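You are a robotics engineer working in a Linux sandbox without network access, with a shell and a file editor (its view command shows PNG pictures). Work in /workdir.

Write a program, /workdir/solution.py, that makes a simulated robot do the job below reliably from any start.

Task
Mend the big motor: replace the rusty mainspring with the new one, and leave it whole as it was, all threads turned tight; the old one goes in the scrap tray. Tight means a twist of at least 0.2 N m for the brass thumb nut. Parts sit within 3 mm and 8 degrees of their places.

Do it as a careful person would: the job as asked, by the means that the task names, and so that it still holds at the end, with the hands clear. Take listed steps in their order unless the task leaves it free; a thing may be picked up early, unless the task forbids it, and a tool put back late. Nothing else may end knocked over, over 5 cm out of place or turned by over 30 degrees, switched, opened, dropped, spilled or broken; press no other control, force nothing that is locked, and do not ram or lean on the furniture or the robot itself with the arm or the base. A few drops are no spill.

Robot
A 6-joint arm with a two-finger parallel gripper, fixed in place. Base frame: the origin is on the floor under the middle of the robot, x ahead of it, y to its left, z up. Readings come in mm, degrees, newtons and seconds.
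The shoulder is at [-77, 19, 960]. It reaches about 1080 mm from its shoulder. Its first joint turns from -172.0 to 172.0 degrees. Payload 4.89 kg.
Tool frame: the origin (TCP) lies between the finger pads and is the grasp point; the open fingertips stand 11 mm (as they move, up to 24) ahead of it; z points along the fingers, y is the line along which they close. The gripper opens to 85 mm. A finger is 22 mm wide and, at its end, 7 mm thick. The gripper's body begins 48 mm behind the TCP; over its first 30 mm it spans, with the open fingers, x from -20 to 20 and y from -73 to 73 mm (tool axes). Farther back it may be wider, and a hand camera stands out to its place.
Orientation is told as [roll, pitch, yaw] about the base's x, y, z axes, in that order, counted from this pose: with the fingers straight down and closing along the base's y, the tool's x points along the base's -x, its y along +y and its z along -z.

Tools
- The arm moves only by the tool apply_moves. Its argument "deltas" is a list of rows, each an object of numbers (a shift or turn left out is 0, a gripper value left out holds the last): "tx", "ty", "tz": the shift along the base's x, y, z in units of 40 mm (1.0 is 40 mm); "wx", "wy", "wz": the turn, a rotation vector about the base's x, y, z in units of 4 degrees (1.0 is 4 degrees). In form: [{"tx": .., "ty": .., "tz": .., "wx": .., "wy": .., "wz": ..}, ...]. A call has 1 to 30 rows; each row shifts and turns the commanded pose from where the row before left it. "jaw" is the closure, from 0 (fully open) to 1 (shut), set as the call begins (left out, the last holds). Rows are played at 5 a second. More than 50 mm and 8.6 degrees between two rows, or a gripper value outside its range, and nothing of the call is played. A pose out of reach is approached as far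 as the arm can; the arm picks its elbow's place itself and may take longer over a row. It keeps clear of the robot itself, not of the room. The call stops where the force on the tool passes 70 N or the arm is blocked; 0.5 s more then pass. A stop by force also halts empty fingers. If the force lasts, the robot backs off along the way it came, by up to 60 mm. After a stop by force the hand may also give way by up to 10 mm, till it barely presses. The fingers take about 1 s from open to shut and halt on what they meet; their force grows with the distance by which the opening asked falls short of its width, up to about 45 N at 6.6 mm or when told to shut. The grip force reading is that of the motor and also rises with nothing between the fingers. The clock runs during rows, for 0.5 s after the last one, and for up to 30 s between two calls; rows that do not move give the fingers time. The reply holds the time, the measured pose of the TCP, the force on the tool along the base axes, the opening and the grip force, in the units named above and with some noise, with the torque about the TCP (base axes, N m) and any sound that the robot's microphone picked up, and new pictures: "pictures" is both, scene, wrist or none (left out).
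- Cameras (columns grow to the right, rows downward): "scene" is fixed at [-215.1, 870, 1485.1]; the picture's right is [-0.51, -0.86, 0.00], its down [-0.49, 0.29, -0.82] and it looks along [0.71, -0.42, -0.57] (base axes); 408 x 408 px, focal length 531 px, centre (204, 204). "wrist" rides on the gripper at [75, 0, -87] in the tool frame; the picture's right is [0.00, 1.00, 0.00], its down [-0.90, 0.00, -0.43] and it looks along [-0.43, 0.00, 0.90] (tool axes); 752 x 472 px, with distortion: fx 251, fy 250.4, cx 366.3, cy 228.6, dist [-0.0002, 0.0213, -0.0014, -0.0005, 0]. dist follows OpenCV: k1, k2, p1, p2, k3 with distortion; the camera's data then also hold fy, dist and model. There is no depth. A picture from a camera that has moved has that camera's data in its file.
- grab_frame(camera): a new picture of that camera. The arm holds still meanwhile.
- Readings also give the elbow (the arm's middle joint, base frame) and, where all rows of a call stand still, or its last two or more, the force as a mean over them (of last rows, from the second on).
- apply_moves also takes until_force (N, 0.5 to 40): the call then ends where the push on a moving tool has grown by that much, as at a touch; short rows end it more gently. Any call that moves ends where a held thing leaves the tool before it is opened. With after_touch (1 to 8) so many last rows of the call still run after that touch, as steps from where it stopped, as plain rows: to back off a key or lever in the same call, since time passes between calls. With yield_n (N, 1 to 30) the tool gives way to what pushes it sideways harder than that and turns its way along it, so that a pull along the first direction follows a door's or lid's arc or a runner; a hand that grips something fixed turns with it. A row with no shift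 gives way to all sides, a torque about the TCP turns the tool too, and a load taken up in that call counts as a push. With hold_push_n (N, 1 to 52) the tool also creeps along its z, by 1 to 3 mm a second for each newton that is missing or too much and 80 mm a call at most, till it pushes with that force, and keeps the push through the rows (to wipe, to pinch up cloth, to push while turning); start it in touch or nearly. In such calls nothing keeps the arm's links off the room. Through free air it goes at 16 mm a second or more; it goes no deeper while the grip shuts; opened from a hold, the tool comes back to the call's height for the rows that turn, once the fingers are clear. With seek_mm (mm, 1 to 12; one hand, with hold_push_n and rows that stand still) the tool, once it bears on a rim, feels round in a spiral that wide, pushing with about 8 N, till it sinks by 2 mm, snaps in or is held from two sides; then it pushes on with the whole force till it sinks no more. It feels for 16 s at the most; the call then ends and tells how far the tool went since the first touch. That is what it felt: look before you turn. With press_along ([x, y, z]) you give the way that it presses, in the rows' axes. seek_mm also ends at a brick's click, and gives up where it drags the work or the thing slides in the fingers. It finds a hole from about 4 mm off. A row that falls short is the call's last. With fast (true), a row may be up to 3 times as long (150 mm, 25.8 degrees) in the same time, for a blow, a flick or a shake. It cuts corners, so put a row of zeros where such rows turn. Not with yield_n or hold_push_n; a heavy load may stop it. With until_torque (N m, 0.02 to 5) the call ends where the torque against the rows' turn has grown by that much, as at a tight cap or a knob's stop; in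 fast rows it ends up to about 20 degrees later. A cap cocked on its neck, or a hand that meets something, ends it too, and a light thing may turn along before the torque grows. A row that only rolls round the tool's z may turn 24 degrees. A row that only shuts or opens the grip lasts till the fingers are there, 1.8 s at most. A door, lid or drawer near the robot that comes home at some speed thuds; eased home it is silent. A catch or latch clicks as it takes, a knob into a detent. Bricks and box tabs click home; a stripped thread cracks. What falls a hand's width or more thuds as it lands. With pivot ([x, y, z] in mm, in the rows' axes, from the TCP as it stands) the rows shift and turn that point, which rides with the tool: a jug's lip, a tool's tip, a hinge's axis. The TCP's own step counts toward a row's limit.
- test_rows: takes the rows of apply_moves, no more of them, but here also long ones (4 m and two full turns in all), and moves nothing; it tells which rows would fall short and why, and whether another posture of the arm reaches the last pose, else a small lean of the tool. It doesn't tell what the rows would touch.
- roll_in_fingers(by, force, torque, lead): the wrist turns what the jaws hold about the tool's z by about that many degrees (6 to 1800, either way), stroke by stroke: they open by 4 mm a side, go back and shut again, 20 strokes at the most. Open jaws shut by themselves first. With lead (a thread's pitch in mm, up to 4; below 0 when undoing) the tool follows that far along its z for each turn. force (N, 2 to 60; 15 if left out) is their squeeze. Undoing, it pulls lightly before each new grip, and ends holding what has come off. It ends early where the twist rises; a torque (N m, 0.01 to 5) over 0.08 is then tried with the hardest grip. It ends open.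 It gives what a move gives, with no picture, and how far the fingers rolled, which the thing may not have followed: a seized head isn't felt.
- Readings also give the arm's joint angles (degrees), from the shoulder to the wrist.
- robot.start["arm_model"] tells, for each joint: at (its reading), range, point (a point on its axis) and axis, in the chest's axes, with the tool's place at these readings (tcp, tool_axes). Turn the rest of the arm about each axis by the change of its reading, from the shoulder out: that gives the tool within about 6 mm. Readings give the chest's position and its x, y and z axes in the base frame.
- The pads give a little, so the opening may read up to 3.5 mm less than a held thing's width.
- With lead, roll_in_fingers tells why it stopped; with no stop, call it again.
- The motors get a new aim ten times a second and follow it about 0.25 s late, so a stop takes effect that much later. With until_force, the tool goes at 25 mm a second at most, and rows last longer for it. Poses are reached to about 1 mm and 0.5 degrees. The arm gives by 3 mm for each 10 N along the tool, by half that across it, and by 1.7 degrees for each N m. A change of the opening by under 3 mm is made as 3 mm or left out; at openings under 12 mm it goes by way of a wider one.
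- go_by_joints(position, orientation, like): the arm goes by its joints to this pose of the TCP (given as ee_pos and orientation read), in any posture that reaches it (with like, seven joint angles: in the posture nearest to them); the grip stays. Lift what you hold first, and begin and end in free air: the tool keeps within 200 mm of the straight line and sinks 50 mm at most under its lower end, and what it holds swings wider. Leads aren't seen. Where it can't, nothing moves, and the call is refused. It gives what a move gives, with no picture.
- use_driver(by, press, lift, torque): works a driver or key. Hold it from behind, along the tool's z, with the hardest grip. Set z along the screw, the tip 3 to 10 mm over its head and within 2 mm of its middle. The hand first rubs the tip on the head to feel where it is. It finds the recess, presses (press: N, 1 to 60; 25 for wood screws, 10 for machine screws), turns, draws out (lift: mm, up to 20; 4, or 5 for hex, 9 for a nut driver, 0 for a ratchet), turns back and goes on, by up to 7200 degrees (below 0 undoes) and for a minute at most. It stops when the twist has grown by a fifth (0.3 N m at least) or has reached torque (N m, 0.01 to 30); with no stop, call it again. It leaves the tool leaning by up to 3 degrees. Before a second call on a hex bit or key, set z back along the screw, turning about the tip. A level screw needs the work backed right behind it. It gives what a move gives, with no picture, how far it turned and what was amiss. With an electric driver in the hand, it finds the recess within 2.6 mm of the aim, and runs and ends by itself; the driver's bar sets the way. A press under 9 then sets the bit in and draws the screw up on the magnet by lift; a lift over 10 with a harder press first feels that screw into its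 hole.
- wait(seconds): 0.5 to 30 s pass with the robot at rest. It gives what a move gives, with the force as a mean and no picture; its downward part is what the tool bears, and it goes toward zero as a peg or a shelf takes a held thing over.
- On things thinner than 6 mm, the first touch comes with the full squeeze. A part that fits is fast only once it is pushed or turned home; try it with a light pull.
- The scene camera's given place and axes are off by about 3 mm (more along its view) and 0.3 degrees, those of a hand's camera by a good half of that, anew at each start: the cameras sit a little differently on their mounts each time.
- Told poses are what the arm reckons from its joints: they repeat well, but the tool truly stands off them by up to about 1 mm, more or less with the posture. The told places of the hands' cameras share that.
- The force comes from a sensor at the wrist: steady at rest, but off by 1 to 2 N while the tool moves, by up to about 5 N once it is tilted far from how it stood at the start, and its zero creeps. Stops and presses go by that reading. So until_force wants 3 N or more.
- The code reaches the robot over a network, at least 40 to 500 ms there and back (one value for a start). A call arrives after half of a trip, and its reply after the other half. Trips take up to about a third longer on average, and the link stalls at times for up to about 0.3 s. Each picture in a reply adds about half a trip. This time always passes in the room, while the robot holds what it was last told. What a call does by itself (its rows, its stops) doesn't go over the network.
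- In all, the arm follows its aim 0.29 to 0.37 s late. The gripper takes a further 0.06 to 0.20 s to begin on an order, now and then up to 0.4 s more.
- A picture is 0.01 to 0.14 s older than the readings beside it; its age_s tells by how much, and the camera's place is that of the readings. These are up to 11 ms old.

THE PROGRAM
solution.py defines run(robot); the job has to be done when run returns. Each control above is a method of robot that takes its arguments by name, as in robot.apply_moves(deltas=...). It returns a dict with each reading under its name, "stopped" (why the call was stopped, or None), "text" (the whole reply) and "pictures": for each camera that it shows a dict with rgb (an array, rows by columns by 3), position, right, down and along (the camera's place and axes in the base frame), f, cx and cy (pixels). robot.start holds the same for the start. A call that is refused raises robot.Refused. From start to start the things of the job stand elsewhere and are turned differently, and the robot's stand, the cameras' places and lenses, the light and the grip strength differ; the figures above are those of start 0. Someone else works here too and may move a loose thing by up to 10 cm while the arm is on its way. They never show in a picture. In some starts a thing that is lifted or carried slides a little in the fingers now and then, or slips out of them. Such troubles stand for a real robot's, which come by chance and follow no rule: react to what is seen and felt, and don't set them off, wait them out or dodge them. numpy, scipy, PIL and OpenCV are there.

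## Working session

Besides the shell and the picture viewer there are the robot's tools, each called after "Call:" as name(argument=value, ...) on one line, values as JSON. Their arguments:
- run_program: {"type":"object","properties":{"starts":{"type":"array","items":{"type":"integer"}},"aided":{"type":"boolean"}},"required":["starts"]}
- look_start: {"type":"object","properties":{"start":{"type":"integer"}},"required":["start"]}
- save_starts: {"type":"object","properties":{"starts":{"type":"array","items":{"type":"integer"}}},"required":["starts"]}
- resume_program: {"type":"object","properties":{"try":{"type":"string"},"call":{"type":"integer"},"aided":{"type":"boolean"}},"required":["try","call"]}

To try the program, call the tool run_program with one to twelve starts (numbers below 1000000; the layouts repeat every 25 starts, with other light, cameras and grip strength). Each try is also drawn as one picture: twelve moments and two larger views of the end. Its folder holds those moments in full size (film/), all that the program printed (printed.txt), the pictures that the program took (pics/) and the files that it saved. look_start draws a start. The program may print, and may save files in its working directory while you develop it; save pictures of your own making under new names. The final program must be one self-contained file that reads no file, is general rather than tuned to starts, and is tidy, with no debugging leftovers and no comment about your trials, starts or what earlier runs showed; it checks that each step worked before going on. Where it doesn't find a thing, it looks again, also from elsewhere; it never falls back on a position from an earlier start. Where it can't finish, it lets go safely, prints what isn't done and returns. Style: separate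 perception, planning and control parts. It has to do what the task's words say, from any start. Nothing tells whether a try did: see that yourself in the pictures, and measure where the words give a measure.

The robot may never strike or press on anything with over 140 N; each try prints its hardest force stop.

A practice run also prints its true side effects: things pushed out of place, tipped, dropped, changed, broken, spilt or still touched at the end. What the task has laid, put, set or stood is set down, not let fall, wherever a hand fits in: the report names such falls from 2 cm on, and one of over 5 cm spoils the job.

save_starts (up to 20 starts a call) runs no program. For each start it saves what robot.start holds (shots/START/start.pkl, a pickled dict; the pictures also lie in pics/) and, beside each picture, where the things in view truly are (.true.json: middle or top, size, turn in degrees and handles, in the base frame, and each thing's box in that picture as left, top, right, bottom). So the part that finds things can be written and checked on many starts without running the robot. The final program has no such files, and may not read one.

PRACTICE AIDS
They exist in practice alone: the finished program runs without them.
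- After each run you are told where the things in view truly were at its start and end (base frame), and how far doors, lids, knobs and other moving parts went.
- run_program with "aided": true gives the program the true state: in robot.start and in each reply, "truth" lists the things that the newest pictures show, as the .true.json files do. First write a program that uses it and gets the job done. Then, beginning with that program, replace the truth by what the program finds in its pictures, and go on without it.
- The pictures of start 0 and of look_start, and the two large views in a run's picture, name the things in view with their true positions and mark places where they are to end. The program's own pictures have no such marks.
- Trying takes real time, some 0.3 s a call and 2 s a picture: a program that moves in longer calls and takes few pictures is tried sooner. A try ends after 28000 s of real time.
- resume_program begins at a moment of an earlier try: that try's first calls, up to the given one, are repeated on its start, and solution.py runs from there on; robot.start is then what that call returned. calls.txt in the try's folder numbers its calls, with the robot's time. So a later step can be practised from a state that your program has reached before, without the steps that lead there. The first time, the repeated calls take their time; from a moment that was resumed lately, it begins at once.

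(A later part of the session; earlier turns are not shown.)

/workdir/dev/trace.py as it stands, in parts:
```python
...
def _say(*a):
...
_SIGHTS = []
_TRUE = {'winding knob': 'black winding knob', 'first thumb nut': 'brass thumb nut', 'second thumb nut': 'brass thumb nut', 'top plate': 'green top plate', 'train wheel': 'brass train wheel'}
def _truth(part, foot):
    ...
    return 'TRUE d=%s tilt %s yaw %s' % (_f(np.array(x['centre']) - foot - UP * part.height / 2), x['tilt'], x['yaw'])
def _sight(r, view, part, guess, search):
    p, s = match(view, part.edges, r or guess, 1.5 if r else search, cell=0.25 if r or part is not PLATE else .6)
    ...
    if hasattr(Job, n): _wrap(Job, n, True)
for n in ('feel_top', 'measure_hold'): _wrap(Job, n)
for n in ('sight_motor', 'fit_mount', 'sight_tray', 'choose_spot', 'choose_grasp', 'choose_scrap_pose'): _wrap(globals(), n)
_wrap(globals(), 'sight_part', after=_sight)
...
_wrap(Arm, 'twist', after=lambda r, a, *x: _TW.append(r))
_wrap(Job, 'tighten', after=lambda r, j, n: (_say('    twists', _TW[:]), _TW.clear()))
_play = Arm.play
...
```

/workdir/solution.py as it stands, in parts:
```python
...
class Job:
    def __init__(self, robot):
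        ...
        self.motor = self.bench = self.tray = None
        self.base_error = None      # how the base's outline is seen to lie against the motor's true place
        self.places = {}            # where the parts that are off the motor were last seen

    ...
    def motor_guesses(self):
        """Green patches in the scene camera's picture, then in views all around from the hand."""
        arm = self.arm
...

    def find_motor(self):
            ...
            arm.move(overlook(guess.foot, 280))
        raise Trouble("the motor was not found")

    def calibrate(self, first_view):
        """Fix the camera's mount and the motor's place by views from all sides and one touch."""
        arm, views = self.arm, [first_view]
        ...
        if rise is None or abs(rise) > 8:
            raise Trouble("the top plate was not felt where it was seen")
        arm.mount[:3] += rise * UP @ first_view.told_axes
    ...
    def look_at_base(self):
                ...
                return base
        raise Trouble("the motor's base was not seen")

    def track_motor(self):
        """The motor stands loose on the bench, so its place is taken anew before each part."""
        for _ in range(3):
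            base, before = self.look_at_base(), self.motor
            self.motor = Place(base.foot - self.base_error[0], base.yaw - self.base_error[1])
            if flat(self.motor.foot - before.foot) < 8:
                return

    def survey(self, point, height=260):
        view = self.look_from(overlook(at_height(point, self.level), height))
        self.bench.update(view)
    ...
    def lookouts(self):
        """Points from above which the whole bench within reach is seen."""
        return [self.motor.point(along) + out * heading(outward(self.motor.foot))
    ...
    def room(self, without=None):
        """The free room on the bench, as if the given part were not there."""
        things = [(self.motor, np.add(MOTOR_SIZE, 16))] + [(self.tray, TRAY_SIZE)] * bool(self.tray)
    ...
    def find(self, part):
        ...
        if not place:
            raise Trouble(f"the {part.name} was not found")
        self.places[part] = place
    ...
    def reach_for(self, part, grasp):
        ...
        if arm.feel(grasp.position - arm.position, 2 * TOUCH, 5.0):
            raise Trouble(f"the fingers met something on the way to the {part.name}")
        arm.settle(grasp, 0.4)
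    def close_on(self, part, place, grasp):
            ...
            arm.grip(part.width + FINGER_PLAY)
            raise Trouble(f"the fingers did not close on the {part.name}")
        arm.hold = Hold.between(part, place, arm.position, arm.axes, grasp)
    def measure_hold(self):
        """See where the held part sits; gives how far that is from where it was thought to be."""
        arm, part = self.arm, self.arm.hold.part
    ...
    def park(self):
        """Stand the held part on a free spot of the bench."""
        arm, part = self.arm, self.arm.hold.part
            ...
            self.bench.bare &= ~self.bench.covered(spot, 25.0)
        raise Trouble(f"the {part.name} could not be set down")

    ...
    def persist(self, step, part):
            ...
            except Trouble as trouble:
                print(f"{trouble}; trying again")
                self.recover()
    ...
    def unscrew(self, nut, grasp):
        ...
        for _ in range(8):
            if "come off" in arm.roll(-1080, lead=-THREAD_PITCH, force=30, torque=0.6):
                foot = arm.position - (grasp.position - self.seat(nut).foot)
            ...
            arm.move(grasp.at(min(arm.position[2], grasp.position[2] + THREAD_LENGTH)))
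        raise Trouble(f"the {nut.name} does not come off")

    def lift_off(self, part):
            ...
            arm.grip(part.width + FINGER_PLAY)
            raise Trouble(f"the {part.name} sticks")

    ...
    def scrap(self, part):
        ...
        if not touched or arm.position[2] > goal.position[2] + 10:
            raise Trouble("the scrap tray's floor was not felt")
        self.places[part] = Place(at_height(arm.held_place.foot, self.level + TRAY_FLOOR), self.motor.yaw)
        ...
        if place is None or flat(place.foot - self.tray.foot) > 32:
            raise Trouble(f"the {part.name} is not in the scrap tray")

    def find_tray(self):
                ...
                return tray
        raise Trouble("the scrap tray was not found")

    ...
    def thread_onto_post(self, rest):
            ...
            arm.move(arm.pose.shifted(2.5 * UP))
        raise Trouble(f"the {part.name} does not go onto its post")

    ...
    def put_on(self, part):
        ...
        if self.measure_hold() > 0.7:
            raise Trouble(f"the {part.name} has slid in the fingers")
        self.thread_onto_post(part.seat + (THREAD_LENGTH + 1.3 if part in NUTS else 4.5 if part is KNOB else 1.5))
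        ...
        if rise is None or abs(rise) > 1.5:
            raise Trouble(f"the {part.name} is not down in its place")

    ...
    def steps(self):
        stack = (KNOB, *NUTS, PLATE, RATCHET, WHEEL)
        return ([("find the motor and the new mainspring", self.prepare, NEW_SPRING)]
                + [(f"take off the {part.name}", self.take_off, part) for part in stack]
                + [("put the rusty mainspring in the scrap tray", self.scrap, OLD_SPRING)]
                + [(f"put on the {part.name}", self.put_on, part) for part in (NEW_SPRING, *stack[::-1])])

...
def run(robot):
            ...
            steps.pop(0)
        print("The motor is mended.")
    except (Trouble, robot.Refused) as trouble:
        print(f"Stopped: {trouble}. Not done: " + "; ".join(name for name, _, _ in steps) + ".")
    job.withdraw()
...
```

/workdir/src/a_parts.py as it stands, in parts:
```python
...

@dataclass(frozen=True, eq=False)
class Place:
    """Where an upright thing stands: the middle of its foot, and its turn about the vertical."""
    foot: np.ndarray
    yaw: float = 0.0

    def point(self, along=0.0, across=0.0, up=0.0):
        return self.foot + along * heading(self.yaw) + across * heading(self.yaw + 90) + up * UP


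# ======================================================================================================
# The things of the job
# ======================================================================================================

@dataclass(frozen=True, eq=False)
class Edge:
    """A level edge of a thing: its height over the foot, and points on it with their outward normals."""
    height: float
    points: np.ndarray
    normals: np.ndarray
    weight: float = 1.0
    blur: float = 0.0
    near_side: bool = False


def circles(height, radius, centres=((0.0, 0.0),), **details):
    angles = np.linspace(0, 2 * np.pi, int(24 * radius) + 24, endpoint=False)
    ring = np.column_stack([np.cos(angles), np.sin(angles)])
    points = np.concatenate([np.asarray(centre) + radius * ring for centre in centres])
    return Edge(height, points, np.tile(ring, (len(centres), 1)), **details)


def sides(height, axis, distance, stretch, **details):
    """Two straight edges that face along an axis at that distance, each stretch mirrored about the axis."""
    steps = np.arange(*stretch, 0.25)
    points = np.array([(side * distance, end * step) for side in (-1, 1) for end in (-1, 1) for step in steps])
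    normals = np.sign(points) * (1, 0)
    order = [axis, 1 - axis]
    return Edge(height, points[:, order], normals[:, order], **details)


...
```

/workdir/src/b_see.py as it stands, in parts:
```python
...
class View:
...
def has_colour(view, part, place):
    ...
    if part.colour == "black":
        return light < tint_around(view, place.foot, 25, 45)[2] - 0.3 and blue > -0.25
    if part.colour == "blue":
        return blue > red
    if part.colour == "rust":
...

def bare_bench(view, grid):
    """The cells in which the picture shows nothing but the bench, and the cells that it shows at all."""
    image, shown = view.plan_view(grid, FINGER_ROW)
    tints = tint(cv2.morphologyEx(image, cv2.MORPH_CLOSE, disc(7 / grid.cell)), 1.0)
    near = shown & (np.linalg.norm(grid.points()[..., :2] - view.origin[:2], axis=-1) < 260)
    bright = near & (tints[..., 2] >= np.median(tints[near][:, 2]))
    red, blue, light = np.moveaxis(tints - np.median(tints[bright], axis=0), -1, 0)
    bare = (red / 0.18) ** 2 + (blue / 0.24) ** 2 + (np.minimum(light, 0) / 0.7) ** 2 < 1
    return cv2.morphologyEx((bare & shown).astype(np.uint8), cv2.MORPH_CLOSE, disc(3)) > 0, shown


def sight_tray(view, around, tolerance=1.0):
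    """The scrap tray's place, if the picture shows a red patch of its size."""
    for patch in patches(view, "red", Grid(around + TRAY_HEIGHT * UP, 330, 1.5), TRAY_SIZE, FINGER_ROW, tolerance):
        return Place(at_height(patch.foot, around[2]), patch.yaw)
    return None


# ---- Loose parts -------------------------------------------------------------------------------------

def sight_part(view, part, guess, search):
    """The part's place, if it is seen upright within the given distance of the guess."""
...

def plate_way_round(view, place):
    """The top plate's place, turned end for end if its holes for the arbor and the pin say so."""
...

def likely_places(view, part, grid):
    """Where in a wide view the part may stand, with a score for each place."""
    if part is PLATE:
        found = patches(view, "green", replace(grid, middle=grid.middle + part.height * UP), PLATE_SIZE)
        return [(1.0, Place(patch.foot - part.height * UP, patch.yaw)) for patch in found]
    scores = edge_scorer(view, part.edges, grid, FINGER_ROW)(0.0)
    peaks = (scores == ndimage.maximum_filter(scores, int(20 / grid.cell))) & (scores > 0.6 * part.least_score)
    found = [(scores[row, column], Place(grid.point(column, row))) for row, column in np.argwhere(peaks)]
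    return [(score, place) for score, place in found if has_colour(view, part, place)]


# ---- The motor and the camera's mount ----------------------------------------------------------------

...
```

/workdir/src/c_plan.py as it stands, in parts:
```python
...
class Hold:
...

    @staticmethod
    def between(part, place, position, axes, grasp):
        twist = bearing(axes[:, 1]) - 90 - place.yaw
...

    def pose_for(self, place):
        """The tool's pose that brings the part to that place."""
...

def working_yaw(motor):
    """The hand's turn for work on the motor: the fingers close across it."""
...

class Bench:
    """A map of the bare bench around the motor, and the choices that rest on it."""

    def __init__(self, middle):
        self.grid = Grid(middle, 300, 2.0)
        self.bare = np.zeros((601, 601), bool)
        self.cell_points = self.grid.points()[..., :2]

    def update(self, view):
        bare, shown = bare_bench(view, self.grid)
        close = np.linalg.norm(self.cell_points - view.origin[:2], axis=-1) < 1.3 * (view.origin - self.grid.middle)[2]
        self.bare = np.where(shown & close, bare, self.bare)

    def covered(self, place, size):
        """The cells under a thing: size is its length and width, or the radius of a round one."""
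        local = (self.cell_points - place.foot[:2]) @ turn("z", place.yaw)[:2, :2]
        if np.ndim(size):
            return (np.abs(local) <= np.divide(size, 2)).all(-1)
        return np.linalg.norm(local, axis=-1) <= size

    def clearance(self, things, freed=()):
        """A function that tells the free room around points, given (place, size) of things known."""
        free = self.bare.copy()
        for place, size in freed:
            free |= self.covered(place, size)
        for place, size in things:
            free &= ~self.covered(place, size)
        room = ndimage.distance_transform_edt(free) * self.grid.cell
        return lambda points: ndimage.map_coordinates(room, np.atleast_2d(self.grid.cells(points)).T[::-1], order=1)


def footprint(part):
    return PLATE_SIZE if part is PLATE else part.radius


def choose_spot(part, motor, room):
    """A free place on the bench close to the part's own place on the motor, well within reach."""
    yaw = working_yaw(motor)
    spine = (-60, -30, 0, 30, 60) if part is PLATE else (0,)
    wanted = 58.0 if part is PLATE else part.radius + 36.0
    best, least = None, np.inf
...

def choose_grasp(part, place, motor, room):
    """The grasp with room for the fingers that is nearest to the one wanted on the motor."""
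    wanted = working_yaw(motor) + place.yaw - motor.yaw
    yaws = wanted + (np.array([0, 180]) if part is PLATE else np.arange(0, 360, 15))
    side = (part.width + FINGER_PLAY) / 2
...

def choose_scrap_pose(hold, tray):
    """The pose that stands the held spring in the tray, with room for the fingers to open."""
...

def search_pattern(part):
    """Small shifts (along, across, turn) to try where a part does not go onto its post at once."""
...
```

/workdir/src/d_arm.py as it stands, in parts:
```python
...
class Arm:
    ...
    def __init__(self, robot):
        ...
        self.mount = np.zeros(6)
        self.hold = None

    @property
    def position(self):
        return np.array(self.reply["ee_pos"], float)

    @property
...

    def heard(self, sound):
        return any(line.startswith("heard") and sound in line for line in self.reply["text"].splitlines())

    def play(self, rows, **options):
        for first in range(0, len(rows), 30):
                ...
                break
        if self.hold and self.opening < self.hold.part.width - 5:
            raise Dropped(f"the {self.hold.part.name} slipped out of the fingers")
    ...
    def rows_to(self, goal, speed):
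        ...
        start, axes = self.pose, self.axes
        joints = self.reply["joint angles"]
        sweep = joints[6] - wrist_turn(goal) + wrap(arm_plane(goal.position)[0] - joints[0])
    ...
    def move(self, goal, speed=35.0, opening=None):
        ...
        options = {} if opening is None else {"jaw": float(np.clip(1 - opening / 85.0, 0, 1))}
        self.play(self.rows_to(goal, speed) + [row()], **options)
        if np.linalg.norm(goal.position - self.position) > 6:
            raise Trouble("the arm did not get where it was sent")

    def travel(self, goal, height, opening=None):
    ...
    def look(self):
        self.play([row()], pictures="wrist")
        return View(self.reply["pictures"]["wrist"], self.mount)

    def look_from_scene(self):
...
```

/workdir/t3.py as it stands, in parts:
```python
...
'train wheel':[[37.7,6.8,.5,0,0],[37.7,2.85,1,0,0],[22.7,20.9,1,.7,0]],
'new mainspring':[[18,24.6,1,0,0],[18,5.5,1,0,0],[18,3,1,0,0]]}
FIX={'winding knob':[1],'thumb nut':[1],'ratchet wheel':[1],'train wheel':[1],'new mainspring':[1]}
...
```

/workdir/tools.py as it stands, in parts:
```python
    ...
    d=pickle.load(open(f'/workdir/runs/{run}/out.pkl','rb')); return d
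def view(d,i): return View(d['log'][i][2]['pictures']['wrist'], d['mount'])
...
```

```bash
cd /workdir
python3 - <<'EOF'
p='src/a_parts.py'; s=open(p).read()
a=s.index('@dataclass(frozen=True, eq=False)\nclass Part:')
s=s[:a]+'''@dataclass(frozen=True, eq=False)
class Part:
    """A part that comes off the motor. Heights are counted from its own foot unless they say otherwise."""
    name: str
    edges: tuple
    clear_score: float   # how well its edges fit at the least when it is in plain view
    colour: str
    radius: float        # of the room that it takes on the bench
    height: float
    width: float         # between the fingers
    tips: float          # height of the fingertips in the grasp
    along: float         # its place in the motor's frame ...
    seat: float          # ... the height of its foot there, over the bench ...
    entries: tuple       # ... the heights at which its foot meets the tip of a post ...
    drive: float = 0.0   # ... and how far it must be screwed or pressed down from where it comes to rest


ARBOR, PIN, STUD = -24.0, 12.5, 63.5
MOTOR_SIZE = (170.0, 104.0)
PLATE_SIZE, PLATE_TOP = (152.0, 50.8), 58.0
PLATE_HOLES = np.array([[(i - 5.5) * 12.7, (j - 1.5) * 12.7] for i in range(12) for j in range(4)])
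TRAY_SIZE, TRAY_FLOOR, TRAY_HEIGHT = (115.0, 100.0), 4.0, 24.0

HOLE = (circles(0.0, 2.05),)
BASE = (sides(9.0, 0, 84.7, (36, 48)), sides(9.0, 1, 51.7, (0, 80)))
PLATE_KEY = (circles(11.8, 3.2, [(ARBOR, 0)]), circles(11.8, 2.8, [(PIN, 0)]))

KNOB = Part("winding knob", (circles(17.4, 14.0), circles(0.0, 14.4, weight=0.5, blur=0.5, near_side=True)),
            0.55, "black", radius=15.0, height=19.2, width=30.0, tips=3.0,
            along=ARBOR, seat=62.0, entries=(76.0,), drive=3.0)
NUTS = tuple(Part(name, (circles(12.9, 11.9, blur=0.5), circles(12.9, 3.2)),
                  0.48, "brass", radius=12.5, height=12.9, width=24.8, tips=2.0,
                  along=along, seat=58.0, entries=(67.0,), drive=6.0)
             for name, along in (("first thumb nut", -STUD), ("second thumb nut", STUD)))
PLATE = Part("top plate", (circles(11.8, 2.05, PLATE_HOLES), sides(12.0, 0, 76.0, (0, 23), weight=0.25),
                           sides(12.0, 1, 25.4, (0, 74), weight=0.25)),
             0.5, "green", radius=80.0, height=12.0, width=50.7, tips=1.5,
             along=0.0, seat=46.0, entries=(66.0, 57.0))
RATCHET = Part("ratchet wheel", (circles(18.9, 8.0), circles(19.7, 3.5)),
               0.48, "steel", radius=14.0, height=19.7, width=16.0, tips=8.0,
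               along=ARBOR, seat=33.7, entries=(76.0,))
WHEEL = Part("train wheel", (circles(36.9, 7.0, weight=0.5), circles(37.7, 2.95), circles(23.5, 20.4, blur=0.7)),
             0.45, "brass", radius=21.5, height=37.7, width=13.9, tips=24.5,
             along=PIN, seat=15.7, entries=(62.0,))
OLD_SPRING = Part("rusty mainspring", (circles(18.0, 25.6), circles(18.0, 5.2), circles(18.0, 3.1)),
                  0.55, "rust", radius=30.0, height=18.2, width=52.0, tips=5.0,
                  along=ARBOR, seat=15.7, entries=(76.0,))
NEW_SPRING = replace(OLD_SPRING, name="new mainspring", clear_score=0.62, colour="blue",
                     edges=(circles(18.1, 24.4), circles(17.5, 6.1), circles(18.1, 3.5)))
'''
open(p,'w').write(s)

p='src/b_see.py'; s=open(p).read()
s=s.replace('''        return light < tint_around(view, place.foot, 25, 45)[2] - 0.3 and blue > -0.25
''','''        return light < np.log(np.median(view.rgb[:FINGER_ROW, :, 1]) + 6) - 0.25 and blue > -0.25
''').replace('''    if part.colour == "blue":
''','''    if part.colour == "steel":
        return red - blue < 0.4
    if part.colour == "blue":
''')
a=s.index('def bare_bench'); b=s.index('def sight_tray')
s=s[:a]+'''def bare_bench(view, grid):
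    """The cells in which the picture shows nothing but the bench, and the cells that it shows at all.

    A wooden floor may have nearly the bench's colour, so any sharp change of colour counts as not bare.
    """
    image, shown = view.plan_view(grid, FINGER_ROW)
    tints = tint(cv2.morphologyEx(image, cv2.MORPH_CLOSE, disc(10 / grid.cell)), 3.0 / grid.cell)
    near = shown & (np.linalg.norm(grid.points()[..., :2] - view.origin[:2], axis=-1) < 260)
    bright = near & (tints[..., 2] >= np.median(tints[near][:, 2]))
    red, blue, light = np.moveaxis(tints - np.median(tints[bright], axis=0), -1, 0)
    like = (red / 0.2) ** 2 + (blue / 0.3) ** 2 + (np.minimum(light, 0) / 0.7) ** 2 < 1
    change = np.hypot(*np.gradient(red - blue, grid.cell))
    lines, count = ndimage.label(change > 0.016, np.ones((3, 3)))
    sharp = np.r_[False, ndimage.maximum(change, lines, np.arange(1, count + 1)) > 0.03]
    return like & ~sharp[lines] & shown, shown


'''+s[b:]
a=s.index('def sight_part'); b=s.index('def plate_way_round')
s=s[:a]+'''def sight_part(view, part, guess, search, between_fingers=False):
    """The part's place, if it is seen upright within the given distance of the guess."""
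    if part is PLATE:
        guess, _ = match(view, part.edges, guess, search, cell=0.6, swing=5.0)
        place, score = match(view, part.edges, guess, 1.5, cell=0.25, swing=0.9)
    else:
        place, score = match(view, part.edges, guess, search)
    if between_fingers:
        return place if score > 0.6 * part.clear_score else None
    return place if score > part.clear_score and has_colour(view, part, place) else None


'''+s[b:]
s=s.replace("scores > 0.6 * part.least_score","scores > 0.45 * part.clear_score")
open(p,'w').write(s)

p='src/c_plan.py'; s=open(p).read()
a=s.index('    @staticmethod\n    def between'); b=s.index('    def pose_for')
s=s[:a]+'''    def seen_at(self, place, position, axes):
        """The hold, corrected by a sighting of the part while the tool stood as given."""
        return replace(self, foot=(place.foot - position) @ axes, twist=bearing(axes[:, 1]) - 90 - place.yaw)

'''+s[b:]
s=s.replace('''def working_yaw(motor):''','''def planned_hold(part, place, grasp):
    return Hold(part, (place.foot - grasp.position) @ grasp.axes, grasp.yaw - place.yaw, grasp.lean)


def working_yaw(motor):''')
a=s.index('class Bench:'); b=s.index('def choose_grasp')
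s=s[:a]+'''class Bench:
    """A map of the bare bench around the motor."""

    def __init__(self, middle):
        self.grid = Grid(middle, 300, 2.0)
        self.cell_points = self.grid.points()[..., :2]
        self.bare = np.zeros(self.cell_points.shape[:2], bool)

    def update(self, view):
        bare, shown = bare_bench(view, self.grid)
        close = np.linalg.norm(self.cell_points - view.origin[:2], axis=-1) < 1.3 * (view.origin - self.grid.middle)[2]
        self.bare = np.where(shown & close, bare, self.bare)

    def covered(self, place, size):
        """The cells under a thing: size is its length and width, or the radius of a round one."""
        local = (self.cell_points - place.foot[:2]) @ turn("z", place.yaw)[:2, :2]
        if np.ndim(size):
            return (np.abs(local) <= np.divide(size, 2)).all(-1)
        return np.linalg.norm(local, axis=-1) <= size

    def top(self):
        """The bare cells that join up with those around the motor."""
        wide = cv2.morphologyEx(self.bare.astype(np.uint8), cv2.MORPH_OPEN, disc(14 / self.grid.cell))
        regions = ndimage.label(wide)[0]
        inner = np.unique(regions[self.covered(Place(self.grid.middle), 115.0)])
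        return np.isin(regions, inner[inner > 0])

    def depth_within(self, cells):
        """A function that tells how far points lie inside the given cells."""
        depth = ndimage.distance_transform_edt(cells) * self.grid.cell
        return lambda points: ndimage.map_coordinates(depth, np.moveaxis(self.grid.cells(points), -1, 0)[::-1], order=1)

    def clearance(self, things, freed=()):
        """A function that tells the free room around points, given (place, size) of things known."""
        free = self.top()
        for place, size in freed:
            free |= self.covered(place, size)
        for place, size in things:
            free &= ~self.covered(place, size)
        return self.depth_within(free)

    def edge_distance(self):
        outline = cv2.convexHull(np.argwhere(self.top())[:, ::-1].astype(np.int32))
        return self.depth_within(cv2.fillConvexPoly(np.zeros(self.bare.shape, np.uint8), outline, 1))


def footprint(part):
    return PLATE_SIZE if part is PLATE else part.radius


def choose_spot(hold, motor, room, edge_distance):
    """A free place on the bench for a held part: near the motor, away from the edge, well within reach."""
    part = hold.part
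    along, across = (axis.reshape(-1, 1) for axis in np.meshgrid(np.arange(-340, 341, 10.0), np.arange(-200, 201, 10.0)))
    spots = motor.point(along, across)
    spine = (-50, -25, 0, 25, 50) if part is PLATE else (0,)
    wanted = 52.0 if part is PLATE else part.radius + 34.0
    free = np.min([room(spots + offset * heading(motor.yaw)) for offset in spine], axis=0)
    costs = (np.hypot(along - part.along, across)[:, 0] + 12 * np.maximum(wanted - free, 0)
             + 1.2 * np.maximum(110 - edge_distance(spots), 0))
    for index in np.argsort(costs):
        spot = Place(spots[index], motor.yaw)
        high = hold.pose_for(spot).shifted(125 * UP + 15 * heading(outward(spot.foot)))
        if free[index] > 0.72 * wanted and reachable(high) and reachable(replace(high, lean=0.0)):
            return spot
    raise Trouble(f"there is no free room on the bench for the {part.name}")


'''+s[b:]
s=s.replace("    wanted = working_yaw(motor) + place.yaw - motor.yaw\n","    wanted = working_yaw(motor) + (place.yaw - motor.yaw if part is PLATE else 0.0)\n")
open(p,'w').write(s)

p='src/d_arm.py'; s=open(p).read()
s=s.replace('''        self.hold = None

    @property
    def position''','''        self.hold = None
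        picture = robot.start["pictures"]["wrist"]
        self.camera_offset = (picture["position"] - self.position) @ View(picture).told_axes

    @property
    def position''',1)
a=s.index('    def heard'); b=s.index('    def play')
s=s[:a]+s[b:]
s=s.replace('''        self.play(self.rows_to(goal, speed) + [row()], **options)
        if np.linalg.norm(goal.position - self.position) > 6:
            raise Trouble("the arm did not get where it was sent")
''','''        for _ in range(3):
            stopped = self.play(self.rows_to(goal, speed) + [row()], **options)
            if np.linalg.norm(goal.position - self.position) < 3:
                return
            if stopped:
                break
        raise Trouble("the arm did not get where it was sent")
''')
s=s.replace('''        self.play([row()], pictures="wrist")
        return View(self.reply["pictures"]["wrist"], self.mount)
''','''        """A picture from the hand, placed by the tool's own reading so that the two agree."""
        self.play([row()], pictures="wrist")
        picture = self.reply["pictures"]["wrist"]
        position = self.position + View(picture).told_axes @ self.camera_offset
        return View({**picture, "position": position}, self.mount)
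''')
open(p,'w').write(s)
EOF
cat > src/e_job.py <<'EOF'

# ======================================================================================================
# The job
# ======================================================================================================

BENCH_GUESS = 760.0      # a usual bench height, only to aim the first look
TOUCH, SNAP_PUSH = 4.0, 34.0
THREAD_PITCH = 1.0
TIGHT_AIM, TIGHT_ENOUGH = 0.34, 0.26
ATTEMPTS = 8


class Job:
    def __init__(self, robot):
        self.arm = Arm(robot)
        self.motor = self.bench = self.tray = None
        self.base_error = None      # how the base's outline is seen to lie against the motor's true place
        self.places = {}            # where the parts that are off the motor were last known to be

    @property
    def level(self):
        return self.motor.foot[2]

    def seat(self, part, rise=0.0):
        return Place(self.motor.point(part.along, 0, part.seat + rise), self.motor.yaw)

    def go_to(self, pose, opening=None):
        """Go to a pose by a way that clears the motor, with whatever is held."""
        hold, height = self.arm.hold, self.level + TRAVEL_HEIGHT
        if hold:
            height = hold.pose_for(Place(self.motor.point(up=CARRY_HEIGHT))).position[2]
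        self.arm.travel(pose, height, opening)

    def look_from(self, pose):
        self.go_to(pose, None if self.arm.hold else 85)
        return self.arm.look()

    # ---- Getting to know the place -------------------------------------------------------------------

    def motor_guesses(self):
        """Green patches in the scene camera's picture, then in views all around from the hand."""
        arm = self.arm
        grid = Grid(at_height(FIRST_AXIS, BENCH_GUESS + PLATE_TOP), 420, 2.5)
        first = arm.reply["joint angles"][0]
        for yaw in [None] + sorted(np.arange(-135, 136, 45.0), key=lambda yaw: abs(yaw - first)):
            if yaw is None:
                found = patches(arm.look_from_scene(), "green", grid, PLATE_SIZE)
            else:
                for step in np.linspace(outward(arm.position), yaw, 5)[1:]:
                    arm.move(Pose(at_height(FIRST_AXIS + 700 * heading(step), BENCH_GUESS + 360), step))
                found = patches(arm.look(), "green", grid, PLATE_SIZE)
            for patch in [patch for patch in found if 350 < flat(patch.foot - FIRST_AXIS) < 920][:3]:
                yield Place(at_height(patch.foot, BENCH_GUESS), patch.yaw)

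    def find_motor(self):
        arm = self.arm
        for guess in self.motor_guesses():
            arm.move(overlook(guess.foot, 280), opening=85)
            arm.move(overlook(guess.foot, 170))
            view = arm.look()
            motor = sight_motor(view, guess)
            if motor:
                return view, motor
            arm.move(overlook(guess.foot, 280))
        raise Trouble("the motor was not found")

    def calibrate(self, first_view, motor):
        """Fix the camera's mount and the motor's place by views from all sides and one touch."""
        arm, views = self.arm, [first_view]
        front = arm_plane(motor.foot)[0]
        for along, yaw in ((0, front - 90), (-50, front), (50, front), (0, front + 90), (0, front + 150)):
            arm.move(within_reach(Pose(motor.point(along, 0, TRAVEL_HEIGHT - 5) + 12 * heading(yaw), yaw)))
            views.append(arm.look())
        arm.mount, self.motor = fit_mount(views, motor)
        rise = self.feel_top(PLATE, margin=12.0)
        if rise is None or abs(rise) > 8:
            raise Trouble("the top plate was not felt where it was seen")
        arm.mount[:3] += rise * UP @ first_view.told_axes
        self.motor = Place(self.motor.point(up=rise), self.motor.yaw)
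        base = self.look_at_base()
        self.base_error = (base.foot - self.motor.foot, base.yaw - self.motor.yaw)
        self.bench = Bench(self.motor.foot)

    def look_at_base(self):
        yaw = working_yaw(self.motor)
        for height in (140, 175, 240):
            pose = within_reach(Pose(self.motor.point(up=height) + 40 * heading(yaw), yaw))
            base = sight_base(self.look_from(pose), self.motor)
            if base:
                return base
        raise Trouble("the motor's base was not seen")

    def track_motor(self):
        """The motor stands loose on the bench, so its place is taken anew before each part."""
        for _ in range(3):
            base, before = self.look_at_base(), self.motor
            self.motor = Place(base.foot - self.base_error[0], base.yaw - self.base_error[1])
            if flat(self.motor.foot - before.foot) < 8:
                return

    def lookouts(self):
        """Points from above which the whole bench within reach is seen."""
        return [self.motor.point(along) + out * heading(outward(self.motor.foot))
                for out in (0, -120, 140) for along in (0, 220, -220)]

    def survey(self, point, height=260):
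        view = self.look_from(overlook(at_height(point, self.level), height))
        self.bench.update(view)
        self.tray = sight_tray(view, self.motor.foot, 0.2) or self.tray
        return view

    def room(self, without=None):
        """The free room on the bench, as if the given part were not there."""
        things = [(self.motor, np.add(MOTOR_SIZE, 12))] + ([(self.tray, TRAY_SIZE)] if self.tray else [])
        things += [(place, footprint(part)) for part, place in self.places.items() if part is not without]
        freed = [(self.places[without], np.add(footprint(without), 18))] if without in self.places else []
        return self.bench.clearance(things, freed)

    def look_at(self, part, guess):
        """Look at a part from above; gives its place, or None if it does not stand there."""
        pose = Pose(at_height(guess.foot, self.level + TRAVEL_HEIGHT), working_yaw(self.motor))
        view = self.look_from(pose if reachable(pose) else within_reach(replace(pose, yaw=outward(guess.foot))))
        place = sight_part(view, part, guess, 14.0)
        return plate_way_round(view, place) if place and part is PLATE else place

    def guesses(self, part):
        """Where a part may stand: where it last was, around there, and then all over the bench."""
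        last = self.places.get(part)
        if last:
            yield last
        taken = [place.foot for other, place in self.places.items() if other is not part]
        for point in ([last.foot] if last else []) + self.lookouts():
            found = likely_places(self.survey(point, 170), part, Grid(at_height(point, self.level), 280, 0.8))
            for guess in [guess for guess in found if all(flat(guess.foot - foot) > 12 for foot in taken)][:3]:
                taken.append(guess.foot)
                yield guess

    def find(self, part):
        for guess in self.guesses(part):
            place = self.look_at(part, guess)
            if place:
                self.places[part] = place
                return place
        raise Trouble(f"the {part.name} was not found")

    def find_tray(self):
        points = ([self.tray.foot] if self.tray else []) + self.lookouts()
        for point in points:
            tray = sight_tray(self.look_from(overlook(point, 200)), at_height(point, self.level))
            tray = tray and sight_tray(self.look_from(overlook(tray.foot, 150)), tray.foot, 0.15)
            if tray:
                self.tray = tray
                return tray
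        raise Trouble("the scrap tray was not found")

    def feel_top(self, part, margin=5.0):
        """Touch a part on the motor, beside its post; gives how high it is over its seat, if it is there."""
        arm, opening = self.arm, 9.0
        top = self.seat(part).point(33.0 if part is PLATE else 0.0, 0, part.height + fingertips(opening))
        above = Pose(at_height(top, self.level + TRAVEL_HEIGHT), working_yaw(self.motor))
        self.go_to(above, opening)
        arm.grip(opening)
        touched = arm.feel(top + margin * UP - arm.position, TOUCH, 4.0) or arm.feel(-2 * margin * UP, TOUCH, 1.0)
        rise = arm.position[2] - top[2]
        arm.move(above)
        return rise if touched else None

    # ---- Taking and leaving parts --------------------------------------------------------------------

    def reach_down(self, part, pose):
        """Bring the open fingers straight down to a pose at a part."""
        arm = self.arm
        if arm.feel(pose.position - arm.position, 2 * TOUCH, 5.0):
            raise Trouble(f"the fingers met something on the way to the {part.name}")
        arm.settle(pose, 0.45)

    def close_on(self, part, hold):
        arm = self.arm
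        arm.grip(0)
        if abs(arm.opening - part.width) > 3:
            arm.grip(part.width + FINGER_PLAY)
            raise Trouble(f"the fingers did not close on the {part.name}")
        arm.hold = hold

    def measure_hold(self):
        """See where the held part sits; gives how far that is from where it was thought to be."""
        arm = self.arm
        view, thought = arm.look(), arm.held_place
        seen = sight_part(view, arm.hold.part, thought, 6.0, between_fingers=True)
        if seen is None:
            return np.inf
        arm.hold = arm.hold.seen_at(seen, arm.position, arm.axes)
        return flat(seen.foot - thought.foot)

    def pick_up(self, part):
        """Take a part from the bench, watching it on the way down in case someone moves it."""
        arm = self.arm
        place = self.find(part)
        grasp = choose_grasp(part, place, self.motor, self.room(without=part))
        if part is not PLATE:
            place = Place(place.foot, self.motor.yaw + grasp.yaw - working_yaw(self.motor))
        self.go_to(grasp.at(self.level + TRAVEL_HEIGHT), part.width + FINGER_PLAY)
        for height in (part.height - part.tips + 8, 0.0):
            self.reach_down(part, grasp.shifted(height * UP))
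            seen = sight_part(arm.look(), part, place, 6.0, between_fingers=True)
            if seen is None or flat(seen.foot - place.foot) > 4:
                raise Trouble(f"the {part.name} is no longer where it was")
            grasp, place = grasp_pose(part, seen, grasp.yaw + seen.yaw - place.yaw, grasp.lean), seen
        self.close_on(part, planned_hold(part, place, grasp))
        self.measure_hold()
        del self.places[part]
        arm.move(arm.pose.shifted(12 * UP), 6.0)

    def lower_onto(self, place):
        """Carry the held part over a place and lower it; gives how high over it the part came to rest."""
        arm = self.arm
        self.go_to(arm.hold.pose_for(place).shifted(45 * UP))
        touched = arm.feel(-37 * UP, TOUCH, 4.0) or arm.feel(-18 * UP, TOUCH, 1.0)
        return arm.held_place.foot[2] - place.foot[2] if touched else -np.inf

    def let_go(self, play=FINGER_PLAY):
        arm, part = self.arm, self.arm.hold.part
        arm.hold = None
        arm.grip(part.width + play)
        arm.move(arm.pose.shifted(25 * UP), 8.0)

    def park(self):
        """Stand the held part on a free spot of the bench."""
        arm, part = self.arm, self.arm.hold.part
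        for leeway in (6.0, 6.0, 12.0, 20.0):
            spot = choose_spot(arm.hold, self.motor, self.room(), self.bench.edge_distance())
            if -6 < self.lower_onto(spot) < leeway:
                self.places[part] = Place(at_height(arm.held_place.foot, self.level), spot.yaw)
                return self.let_go()
            self.bench.bare &= ~self.bench.covered(spot, 15.0)
        raise Trouble(f"the {part.name} could not be set down")

    def recover(self):
        """After a trouble: put down what is still held, and come away."""
        arm = self.arm
        if arm.hold and not arm.has_lost_hold():
            try:
                return self.park()
            except Dropped as trouble:
                print(f"{trouble}")
        if arm.hold:
            part, lost_at = arm.hold.part, arm.held_place
            arm.hold = None
            if flat(lost_at.foot - self.seat(part).foot) > 6:
                self.places[part] = Place(at_height(lost_at.foot, self.level), lost_at.yaw)
        if self.motor and arm.position[2] < self.level + TRAVEL_HEIGHT:
            arm.move(within_reach(arm.pose.at(self.level + TRAVEL_HEIGHT)), 15.0)

    def persist(self, step, part):
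        for attempts_left in reversed(range(ATTEMPTS)):
            try:
                return step(part)
            except Trouble as trouble:
                if not attempts_left:
                    raise
                print(f"{trouble}; trying again")
                self.recover()

    # ---- Stripping the motor -------------------------------------------------------------------------

    def unscrew(self, nut, grasp):
        arm = self.arm
        for _ in range(8):
            if "come off" in arm.roll(-1080, lead=-THREAD_PITCH, force=30, torque=0.6):
                return
            arm.move(grasp.at(min(arm.position[2], grasp.position[2] + nut.drive)))
        raise Trouble(f"the {nut.name} does not come off")

    def lift_off(self, part):
        """Take a part off the motor, straight up along its post; tells whether it was on there."""
        arm = self.arm
        self.track_motor()
        rise = self.feel_top(part)
        if rise is None or rise < -2.5:
            self.places[part] = Place(at_height(self.seat(part).foot, self.level), self.motor.yaw)
            return False
        place = self.seat(part, max(rise - 0.5, 0.0))
        grasp = grasp_pose(part, place, working_yaw(self.motor))
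        self.go_to(grasp.at(self.level + TRAVEL_HEIGHT), part.width + FINGER_PLAY)
        self.reach_down(part, grasp)
        if part in NUTS:
            self.unscrew(part, grasp)
            arm.hold = planned_hold(part, place, grasp)
        else:
            self.close_on(part, planned_hold(part, place, grasp))
        if arm.feel((self.level + CARRY_HEIGHT - arm.held_place.foot[2]) * UP, 30.0 if part is KNOB else 12.0, 3.0):
            arm.hold = None
            arm.grip(part.width + FINGER_PLAY)
            raise Trouble(f"the {part.name} sticks")
        return True

    def take_off(self, part):
        if part not in self.places and self.lift_off(part):
            self.park()
        self.find(part)

    def scrap(self, part):
        arm = self.arm
        self.find_tray()
        if part in self.places or not self.lift_off(part):
            self.pick_up(part)
        arm.hold, spot = choose_scrap_spot(arm.hold, self.tray)
        if not -2.5 < self.lower_onto(spot) < 10:
            raise Trouble("the scrap tray's floor was not felt")
        self.places[part] = Place(at_height(arm.held_place.foot, self.level + TRAY_FLOOR), spot.yaw)
        self.let_go(play=9.0)
        if flat(self.find(part).foot - self.find_tray().foot) > 32:
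            raise Trouble(f"the {part.name} is not in the scrap tray")

    # ---- Building it up again ------------------------------------------------------------------------

    def thread_onto_post(self, part):
        """Lower the held part onto its post until it comes to rest, feeling about if it lands on the tip."""
        arm, seat = self.arm, self.seat(part)
        stops = [self.level + entry + 3 for entry in part.entries]
        for along, across, twist in search_pattern(part):
            for start, end in zip(stops, stops[1:] + [seat.foot[2] - 6]):
                arm.settle(arm.hold.pose_for(Place(at_height(seat.point(along, across), start), seat.yaw + twist)))
                if arm.feel((end - arm.held_place.foot[2]) * UP, TOUCH + 1, 2.0):
                    break
            rise = arm.held_place.foot[2] - seat.foot[2]
            if rise < -3:
                break
            if rise < part.drive + 1.5:
                return
            stops = [seat.foot[2] + rise + 2.5]
            arm.move(arm.pose.shifted(2.5 * UP))
        raise Trouble(f"the {part.name} does not go onto its post")

    def screw_down(self, nut):
        arm = self.arm
        arm.hold = None
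        grasp = grasp_pose(nut, self.seat(nut), working_yaw(self.motor))
        for _ in range(6):
            met_seat = "twist" in arm.roll(1080, lead=THREAD_PITCH, force=30, torque=0.3)
            arm.move(grasp if met_seat else grasp.at(max(arm.position[2], grasp.position[2])))
            if met_seat and self.tighten(nut, grasp):
                return
        raise Trouble(f"the {nut.name} does not get tight")

    def tighten(self, nut, grasp):
        """Turn the nut on in small steps with the hardest grip; tells whether the wrist felt it tight."""
        arm = self.arm
        arm.settle(grasp)
        zero = np.mean([arm.twist() for _ in range(3)])
        arm.grip(0)
        twists = [0.0]
        while len(twists) < 30 and np.sum(np.array(twists) > TIGHT_AIM) < 2:
            twists.append(arm.twist(-2.0) - zero)
        arm.twist(0.6)
        arm.grip(nut.width + FINGER_PLAY)
        return np.sort(twists)[-2] > TIGHT_ENOUGH

    def press_home(self):
        arm = self.arm
        arm.play([row()] * 2)
        zero = arm.force[2]
        arm.feel(-16 * UP, SNAP_PUSH, 1.0)
        arm.unload(zero)

    def put_on(self, part):
        arm = self.arm
        if part not in self.places:
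            self.take_off(part)
        self.track_motor()
        self.pick_up(part)
        if arm.hold.lean or not reachable(arm.hold.pose_for(self.seat(part))):
            self.park()
            self.pick_up(part)
        self.go_to(arm.hold.pose_for(self.seat(part, CARRY_HEIGHT - part.seat)))
        if self.measure_hold() > 1.0:
            raise Trouble(f"the {part.name} has slid in the fingers")
        self.thread_onto_post(part)
        if part in NUTS:
            self.screw_down(part)
        else:
            if part is KNOB:
                self.press_home()
            self.let_go()
        rise = self.feel_top(part)
        if rise is None or abs(rise) > 1.5:
            raise Trouble(f"the {part.name} is not down in its place")

    # ---- The whole of it -----------------------------------------------------------------------------

    def prepare(self, spare):
        self.calibrate(*self.find_motor())
        for point in self.lookouts()[2::-1]:
            self.survey(point)
        self.find(spare)

    def steps(self):
        stack = (KNOB, *NUTS, PLATE, RATCHET, WHEEL)
        return ([("find the motor and the new mainspring", self.prepare, NEW_SPRING)]
                + [(f"take off the {part.name}", self.take_off, part) for part in stack]
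                + [("put the rusty mainspring in the scrap tray", self.scrap, OLD_SPRING)]
                + [(f"put on the {part.name}", self.put_on, part) for part in (NEW_SPRING, *stack[::-1])])

    def withdraw(self):
        self.recover()
        if self.motor:
            self.go_to(overlook(self.motor.foot, 260), opening=85)


def run(robot):
    job = Job(robot)
    steps = job.steps()
    try:
        while steps:
            job.persist(*steps[0][1:])
            steps.pop(0)
        print("The motor is mended.")
    except (Trouble, robot.Refused) as trouble:
        print(f"Stopped: {trouble}. Not done: " + "; ".join(name for name, _, _ in steps) + ".")
    try:
        job.withdraw()
    except (Trouble, robot.Refused) as trouble:
        print(f"The hand could not be drawn clear: {trouble}.")
EOF
python3 - <<'EOF'
p='src/c_plan.py'; s=open(p).read()
a=s.index('def choose_scrap_pose'); b=s.index('def search_pattern')
s=s[:a]+'''def choose_scrap_spot(hold, tray):
    """How to hold the spring and where to stand it in the tray, with room for the fingers to open."""
    for lean in (0, 6, 12, 18):
        tipped = replace(hold, lean=hold.lean + lean)
        middle = tray.point(up=TRAY_FLOOR + hold.part.radius * np.sin(np.radians(lean)))
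        for inset in (0, 8):
            for skew in (0, 20, -20, 40, -40):
                spots = [Place(middle - inset * heading(outward(middle)), tray.yaw + side + skew - hold.twist)
                         for side in (90, -90)]
                for spot in sorted(spots, key=lambda spot: abs(wrist_turn(tipped.pose_for(spot)))):
                    if reachable(tipped.pose_for(spot)) and reachable(tipped.pose_for(spot).shifted(85 * UP)):
                        return tipped, spot
    raise Trouble("the scrap tray is out of reach")


'''+s[b:]
open(p,'w').write(s)
p='src/d_arm.py'; s=open(p).read()
s=s.replace('''    def play(self''','''    def has_lost_hold(self):
        return self.opening < self.hold.part.width - 5

    def play(self''').replace("if self.hold and self.opening < self.hold.part.width - 5:","if self.hold and self.has_lost_hold():")
open(p,'w').write(s)
p='src/b_see.py'; s=open(p).read()
a=s.index('def likely_places'); b=s.index('# ---- The motor and')
s=s[:a]+'''def likely_places(view, part, grid):
    """Where in a wide view the part may stand, the likeliest place first."""
    if part is PLATE:
        found = patches(view, "green", replace(grid, middle=grid.middle + part.height * UP), PLATE_SIZE)
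        return [Place(patch.foot - part.height * UP, patch.yaw) for patch in found]
    scores = edge_scorer(view, part.edges, grid, FINGER_ROW)(0.0)
    peaks = (scores == ndimage.maximum_filter(scores, int(20 / grid.cell))) & (scores > 0.45 * part.clear_score)
    found = [Place(grid.point(column, row)) for row, column in np.argwhere(peaks)[np.argsort(-scores[peaks])]]
    return [place for place in found if has_colour(view, part, place)]


'''+s[b:]
open(p,'w').write(s)
p='dev/trace.py'; s=open(p).read()
s=s.replace("def _sight(r, view, part, guess, search):","def _sight(r, view, part, guess, search, **k):").replace("'choose_scrap_pose'","'choose_scrap_spot'").replace("for n in ('feel_top', 'measure_hold')","for n in ('feel_top', 'measure_hold', 'lower_onto')")
s=s.replace("lambda r, j, n: (_say('    twists'","lambda r, j, *n: (_say('    twists'")
s=s.replace("_TRUE = {","_wrap(Bench, 'update', after=lambda r, b, v: _say('  survey'))\n_TRUE = {")
open(p,'w').write(s)
p='tools.py'; s=open(p).read()
s=s.replace("def view(d,i): return View(d['log'][i][2]['pictures']['wrist'], d['mount'])","""def view(d,i):
    r0=d['log'][0][2]; p0=r0['pictures']['wrist']; r=d['log'][i][2]; p=r['pictures']['wrist']
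    off=(p0['position']-np.array(r0['ee_pos']))@View(p0).told_axes
    return View({**p,'position':np.array(r['ee_pos'])+View(p).told_axes@off}, d['mount'])""")
open(p,'w').write(s)
EOF
./build.sh trace
cat > t2.py <<'EOF'
from tools import *
ims=[];L=[]
for run in ('015_start0','016_start2','016_start3','016_start4','016_start9','016_start11','016_start16'):
    d=load(run); m=Place(d['foot'],d['yaw']); S=calls(run,'sight_tray')[:4]
    B=Bench(m.foot); R=cv2.getRotationMatrix2D((300,300),m.yaw,1); tray=None
    for i in S: B.update(view(d,i)); tray=sight_tray(view(d,i),m.foot,0.2) or tray
    im=np.dstack([B.bare*90+B.top()*165]*3).astype(np.uint8); things=[(m,np.add(MOTOR_SIZE,12)),(tray,TRAY_SIZE)]
    ns=[s for s in d['sights'] if s[1]=='new mainspring'][0][5]; things.append((Place(ns),30.))
    for part in (KNOB,*NUTS,PLATE,RATCHET,WHEEL,NEW_SPRING):
        g=grasp_pose(part,m,working_yaw(m))
        try: sp=choose_spot(planned_hold(part,m,g),m,B.clearance(things),B.edge_distance())
        except Trouble as e: print(run,e); continue
        things.append((sp,footprint(part))); im[B.covered(sp,footprint(part))]=(255,0,0) if part is not NEW_SPRING else (0,0,255)
    ims.append(cv2.warpAffine(im,R,(601,601))[170:420,100:520][::-1]); L.append(run)
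montage(ims,3,labels=L)
EOF
rm pics/a.png; python3 t2.py
```

```text
015_start0 there is no free room on the bench for the new mainspring
```

View /workdir/pics/a.png

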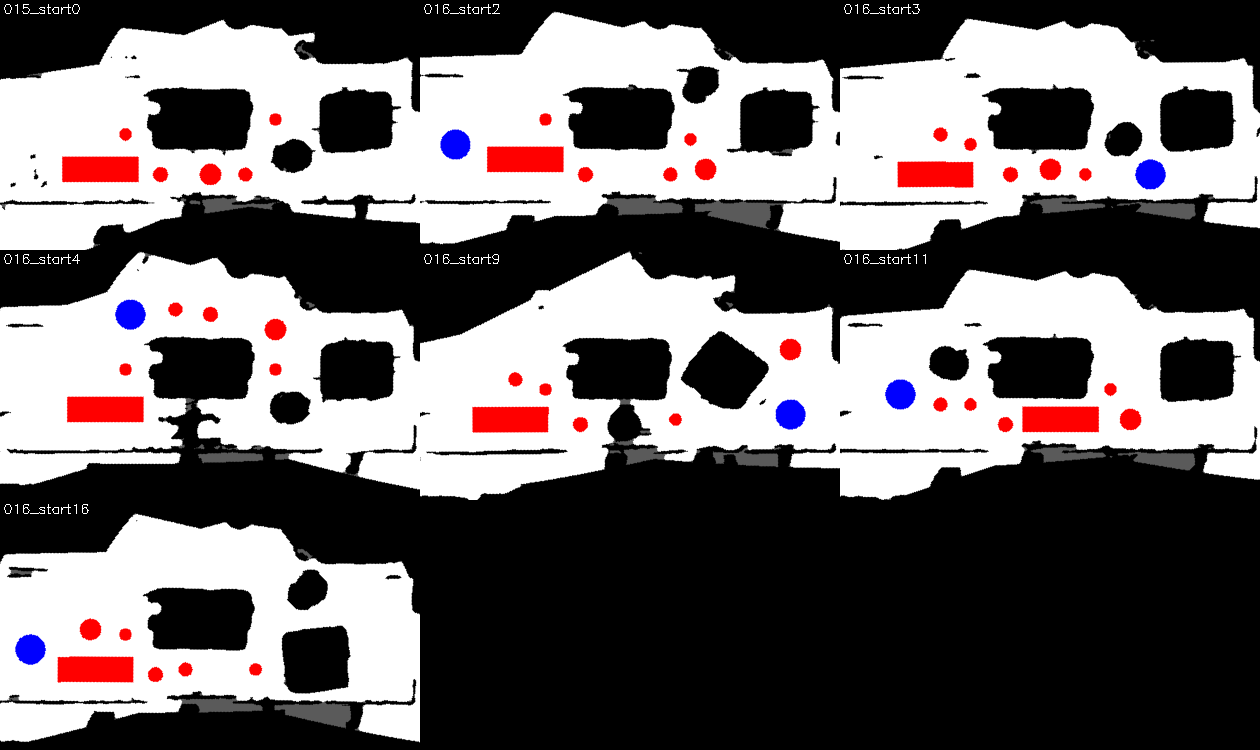

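```bash
cd /workdir && python3 - <<'EOF'
p='src/c_plan.py'; s=open(p).read()
a=s.index('class Bench:'); b=s.index('def footprint')
s=s[:a]+'''class Bench:
    """A map of the bare bench around the motor."""

    def __init__(self, middle):
        self.grid = Grid(middle, 300, 2.0)
        self.cell_points = self.grid.points()[..., :2]
        self.bare = np.zeros(self.cell_points.shape[:2], bool)
        self.seen = self.bare.copy()
        self.edges = []

    def update(self, view):
        bare, shown = bare_bench(view, self.grid)
        shown &= np.linalg.norm(self.cell_points - view.origin[:2], axis=-1) < 1.3 * (view.origin - self.grid.middle)[2]
        self.bare = np.where(shown, bare, self.bare)
        self.seen |= shown
        self.edges += bench_edges(self.bare, self.seen, self.grid)

    def edge_distance(self, points):
        """How far points lie inside the bench's nearest edge."""
        distances = [offset - points[..., :2] @ normal for normal, offset in self.edges]
        return np.min(distances + [np.full(points.shape[:-1], 1000.0)], axis=0)

    def covered(self, place, size):
        """The cells under a thing: size is its length and width, or the radius of a round one."""
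        local = (self.cell_points - place.foot[:2]) @ turn("z", place.yaw)[:2, :2]
        if np.ndim(size):
            return (np.abs(local) <= np.divide(size, 2)).all(-1)
        return np.linalg.norm(local, axis=-1) <= size

    def mark(self, place, size, bare):
        self.bare[self.covered(place, size)] = bare

    def clearance(self, things):
        """A function that tells the free room around points, given (place, size) of the things known."""
        free = self.bare & (self.edge_distance(self.cell_points) > 0)
        for place, size in things:
            free &= ~self.covered(place, size)
        room = ndimage.distance_transform_edt(free) * self.grid.cell
        return lambda points: ndimage.map_coordinates(room, self.grid.cells(points).T[::-1], order=1)


'''+s[b:]
s=s.replace("free[index] > 0.72 * wanted","free[index] > wanted - 16")
s=s.replace("wanted = 52.0 if part is PLATE else part.radius + 34.0","wanted = 54.0 if part is PLATE else part.radius + 34.0")
open(p,'w').write(s)
p='src/b_see.py'; s=open(p).read()
s=s.replace('''def sight_tray''','''def bench_edges(bare, seen, grid):
    """The long straight borders of the bare cells, each as its outward normal and its offset along that."""
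    border = bare & ndimage.binary_dilation(seen & ~bare)
    lines = cv2.HoughLines(border.astype(np.uint8), 2, np.radians(0.5), int(330 / grid.cell))
    edges = []
    for distance, angle in [] if lines is None else lines[:, 0]:
        normal = np.array([np.cos(angle), np.sin(angle)])
        away = (distance - grid.half * normal.sum()) * grid.cell
        normal *= np.sign(away)
        if abs(away) > 90 and all(normal @ other < 0.9 for other, _ in edges):
            edges.append((normal, normal @ grid.middle[:2] + abs(away)))
    return edges


def sight_tray''',1)
open(p,'w').write(s)
p='src/e_job.py'; s=open(p).read()
a=s.index('    def room('); b=s.index('    def look_at(')
s=s[:a]+'''    def room(self, without=None):
        """The free room on the bench, as if the given part were not there."""
        things = [(self.motor, np.add(MOTOR_SIZE, 12))] + ([(self.tray, TRAY_SIZE)] if self.tray else [])
        things += [(place, footprint(part)) for part, place in self.places.items() if part is not without]
        return self.bench.clearance(things)

'''+s[b:]
s=s.replace('''        grasp = choose_grasp(part, place''','''        self.bench.mark(place, np.add(footprint(part), 18), bare=True)
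        grasp = choose_grasp(part, place''')
s=s.replace("self.bench.bare &= ~self.bench.covered(spot, 15.0)","self.bench.mark(spot, 15.0, bare=False)").replace("self.bench.edge_distance())","self.bench.edge_distance)")
open(p,'w').write(s)
s=open('t2.py').read()
s=s.replace("B.top()*165","(B.bare&(B.edge_distance(B.cell_points)>0))*165").replace("B.edge_distance())","B.edge_distance)").replace("    im=np.dstack","    print(run,[(round(bearing(n),1),round(o-n@m.foot[:2])) for n,o in B.edges])\n    im=np.dstack")
open('t2.py','w').write(s)
EOF
rm pics/a.png; python3 t2.py; cp t2.py tmap.py
```

```text
015_start0 [(-134.0, 166), (-134.5, 162), (-134.5, 162)]
015_start0 there is no free room on the bench for the new mainspring
016_start2 [(-135.5, 158), (-135.0, 171), (-135.0, 171)]
016_start3 [(-135.0, 171), (-135.0, 171), (-135.0, 171)]
016_start4 [(-135.0, 171), (-135.0, 171), (-135.0, 171)]
016_start9 [(-134.5, 162), (-134.0, 166)]
016_start11 [(-135.0, 171), (-135.0, 159), (-135.0, 171), (-135.0, 171)]
016_start16 [(-134.5, 162), (-134.5, 162), (-134.5, 162)]
016_start16 there is no free room on the bench for the new mainspring
```

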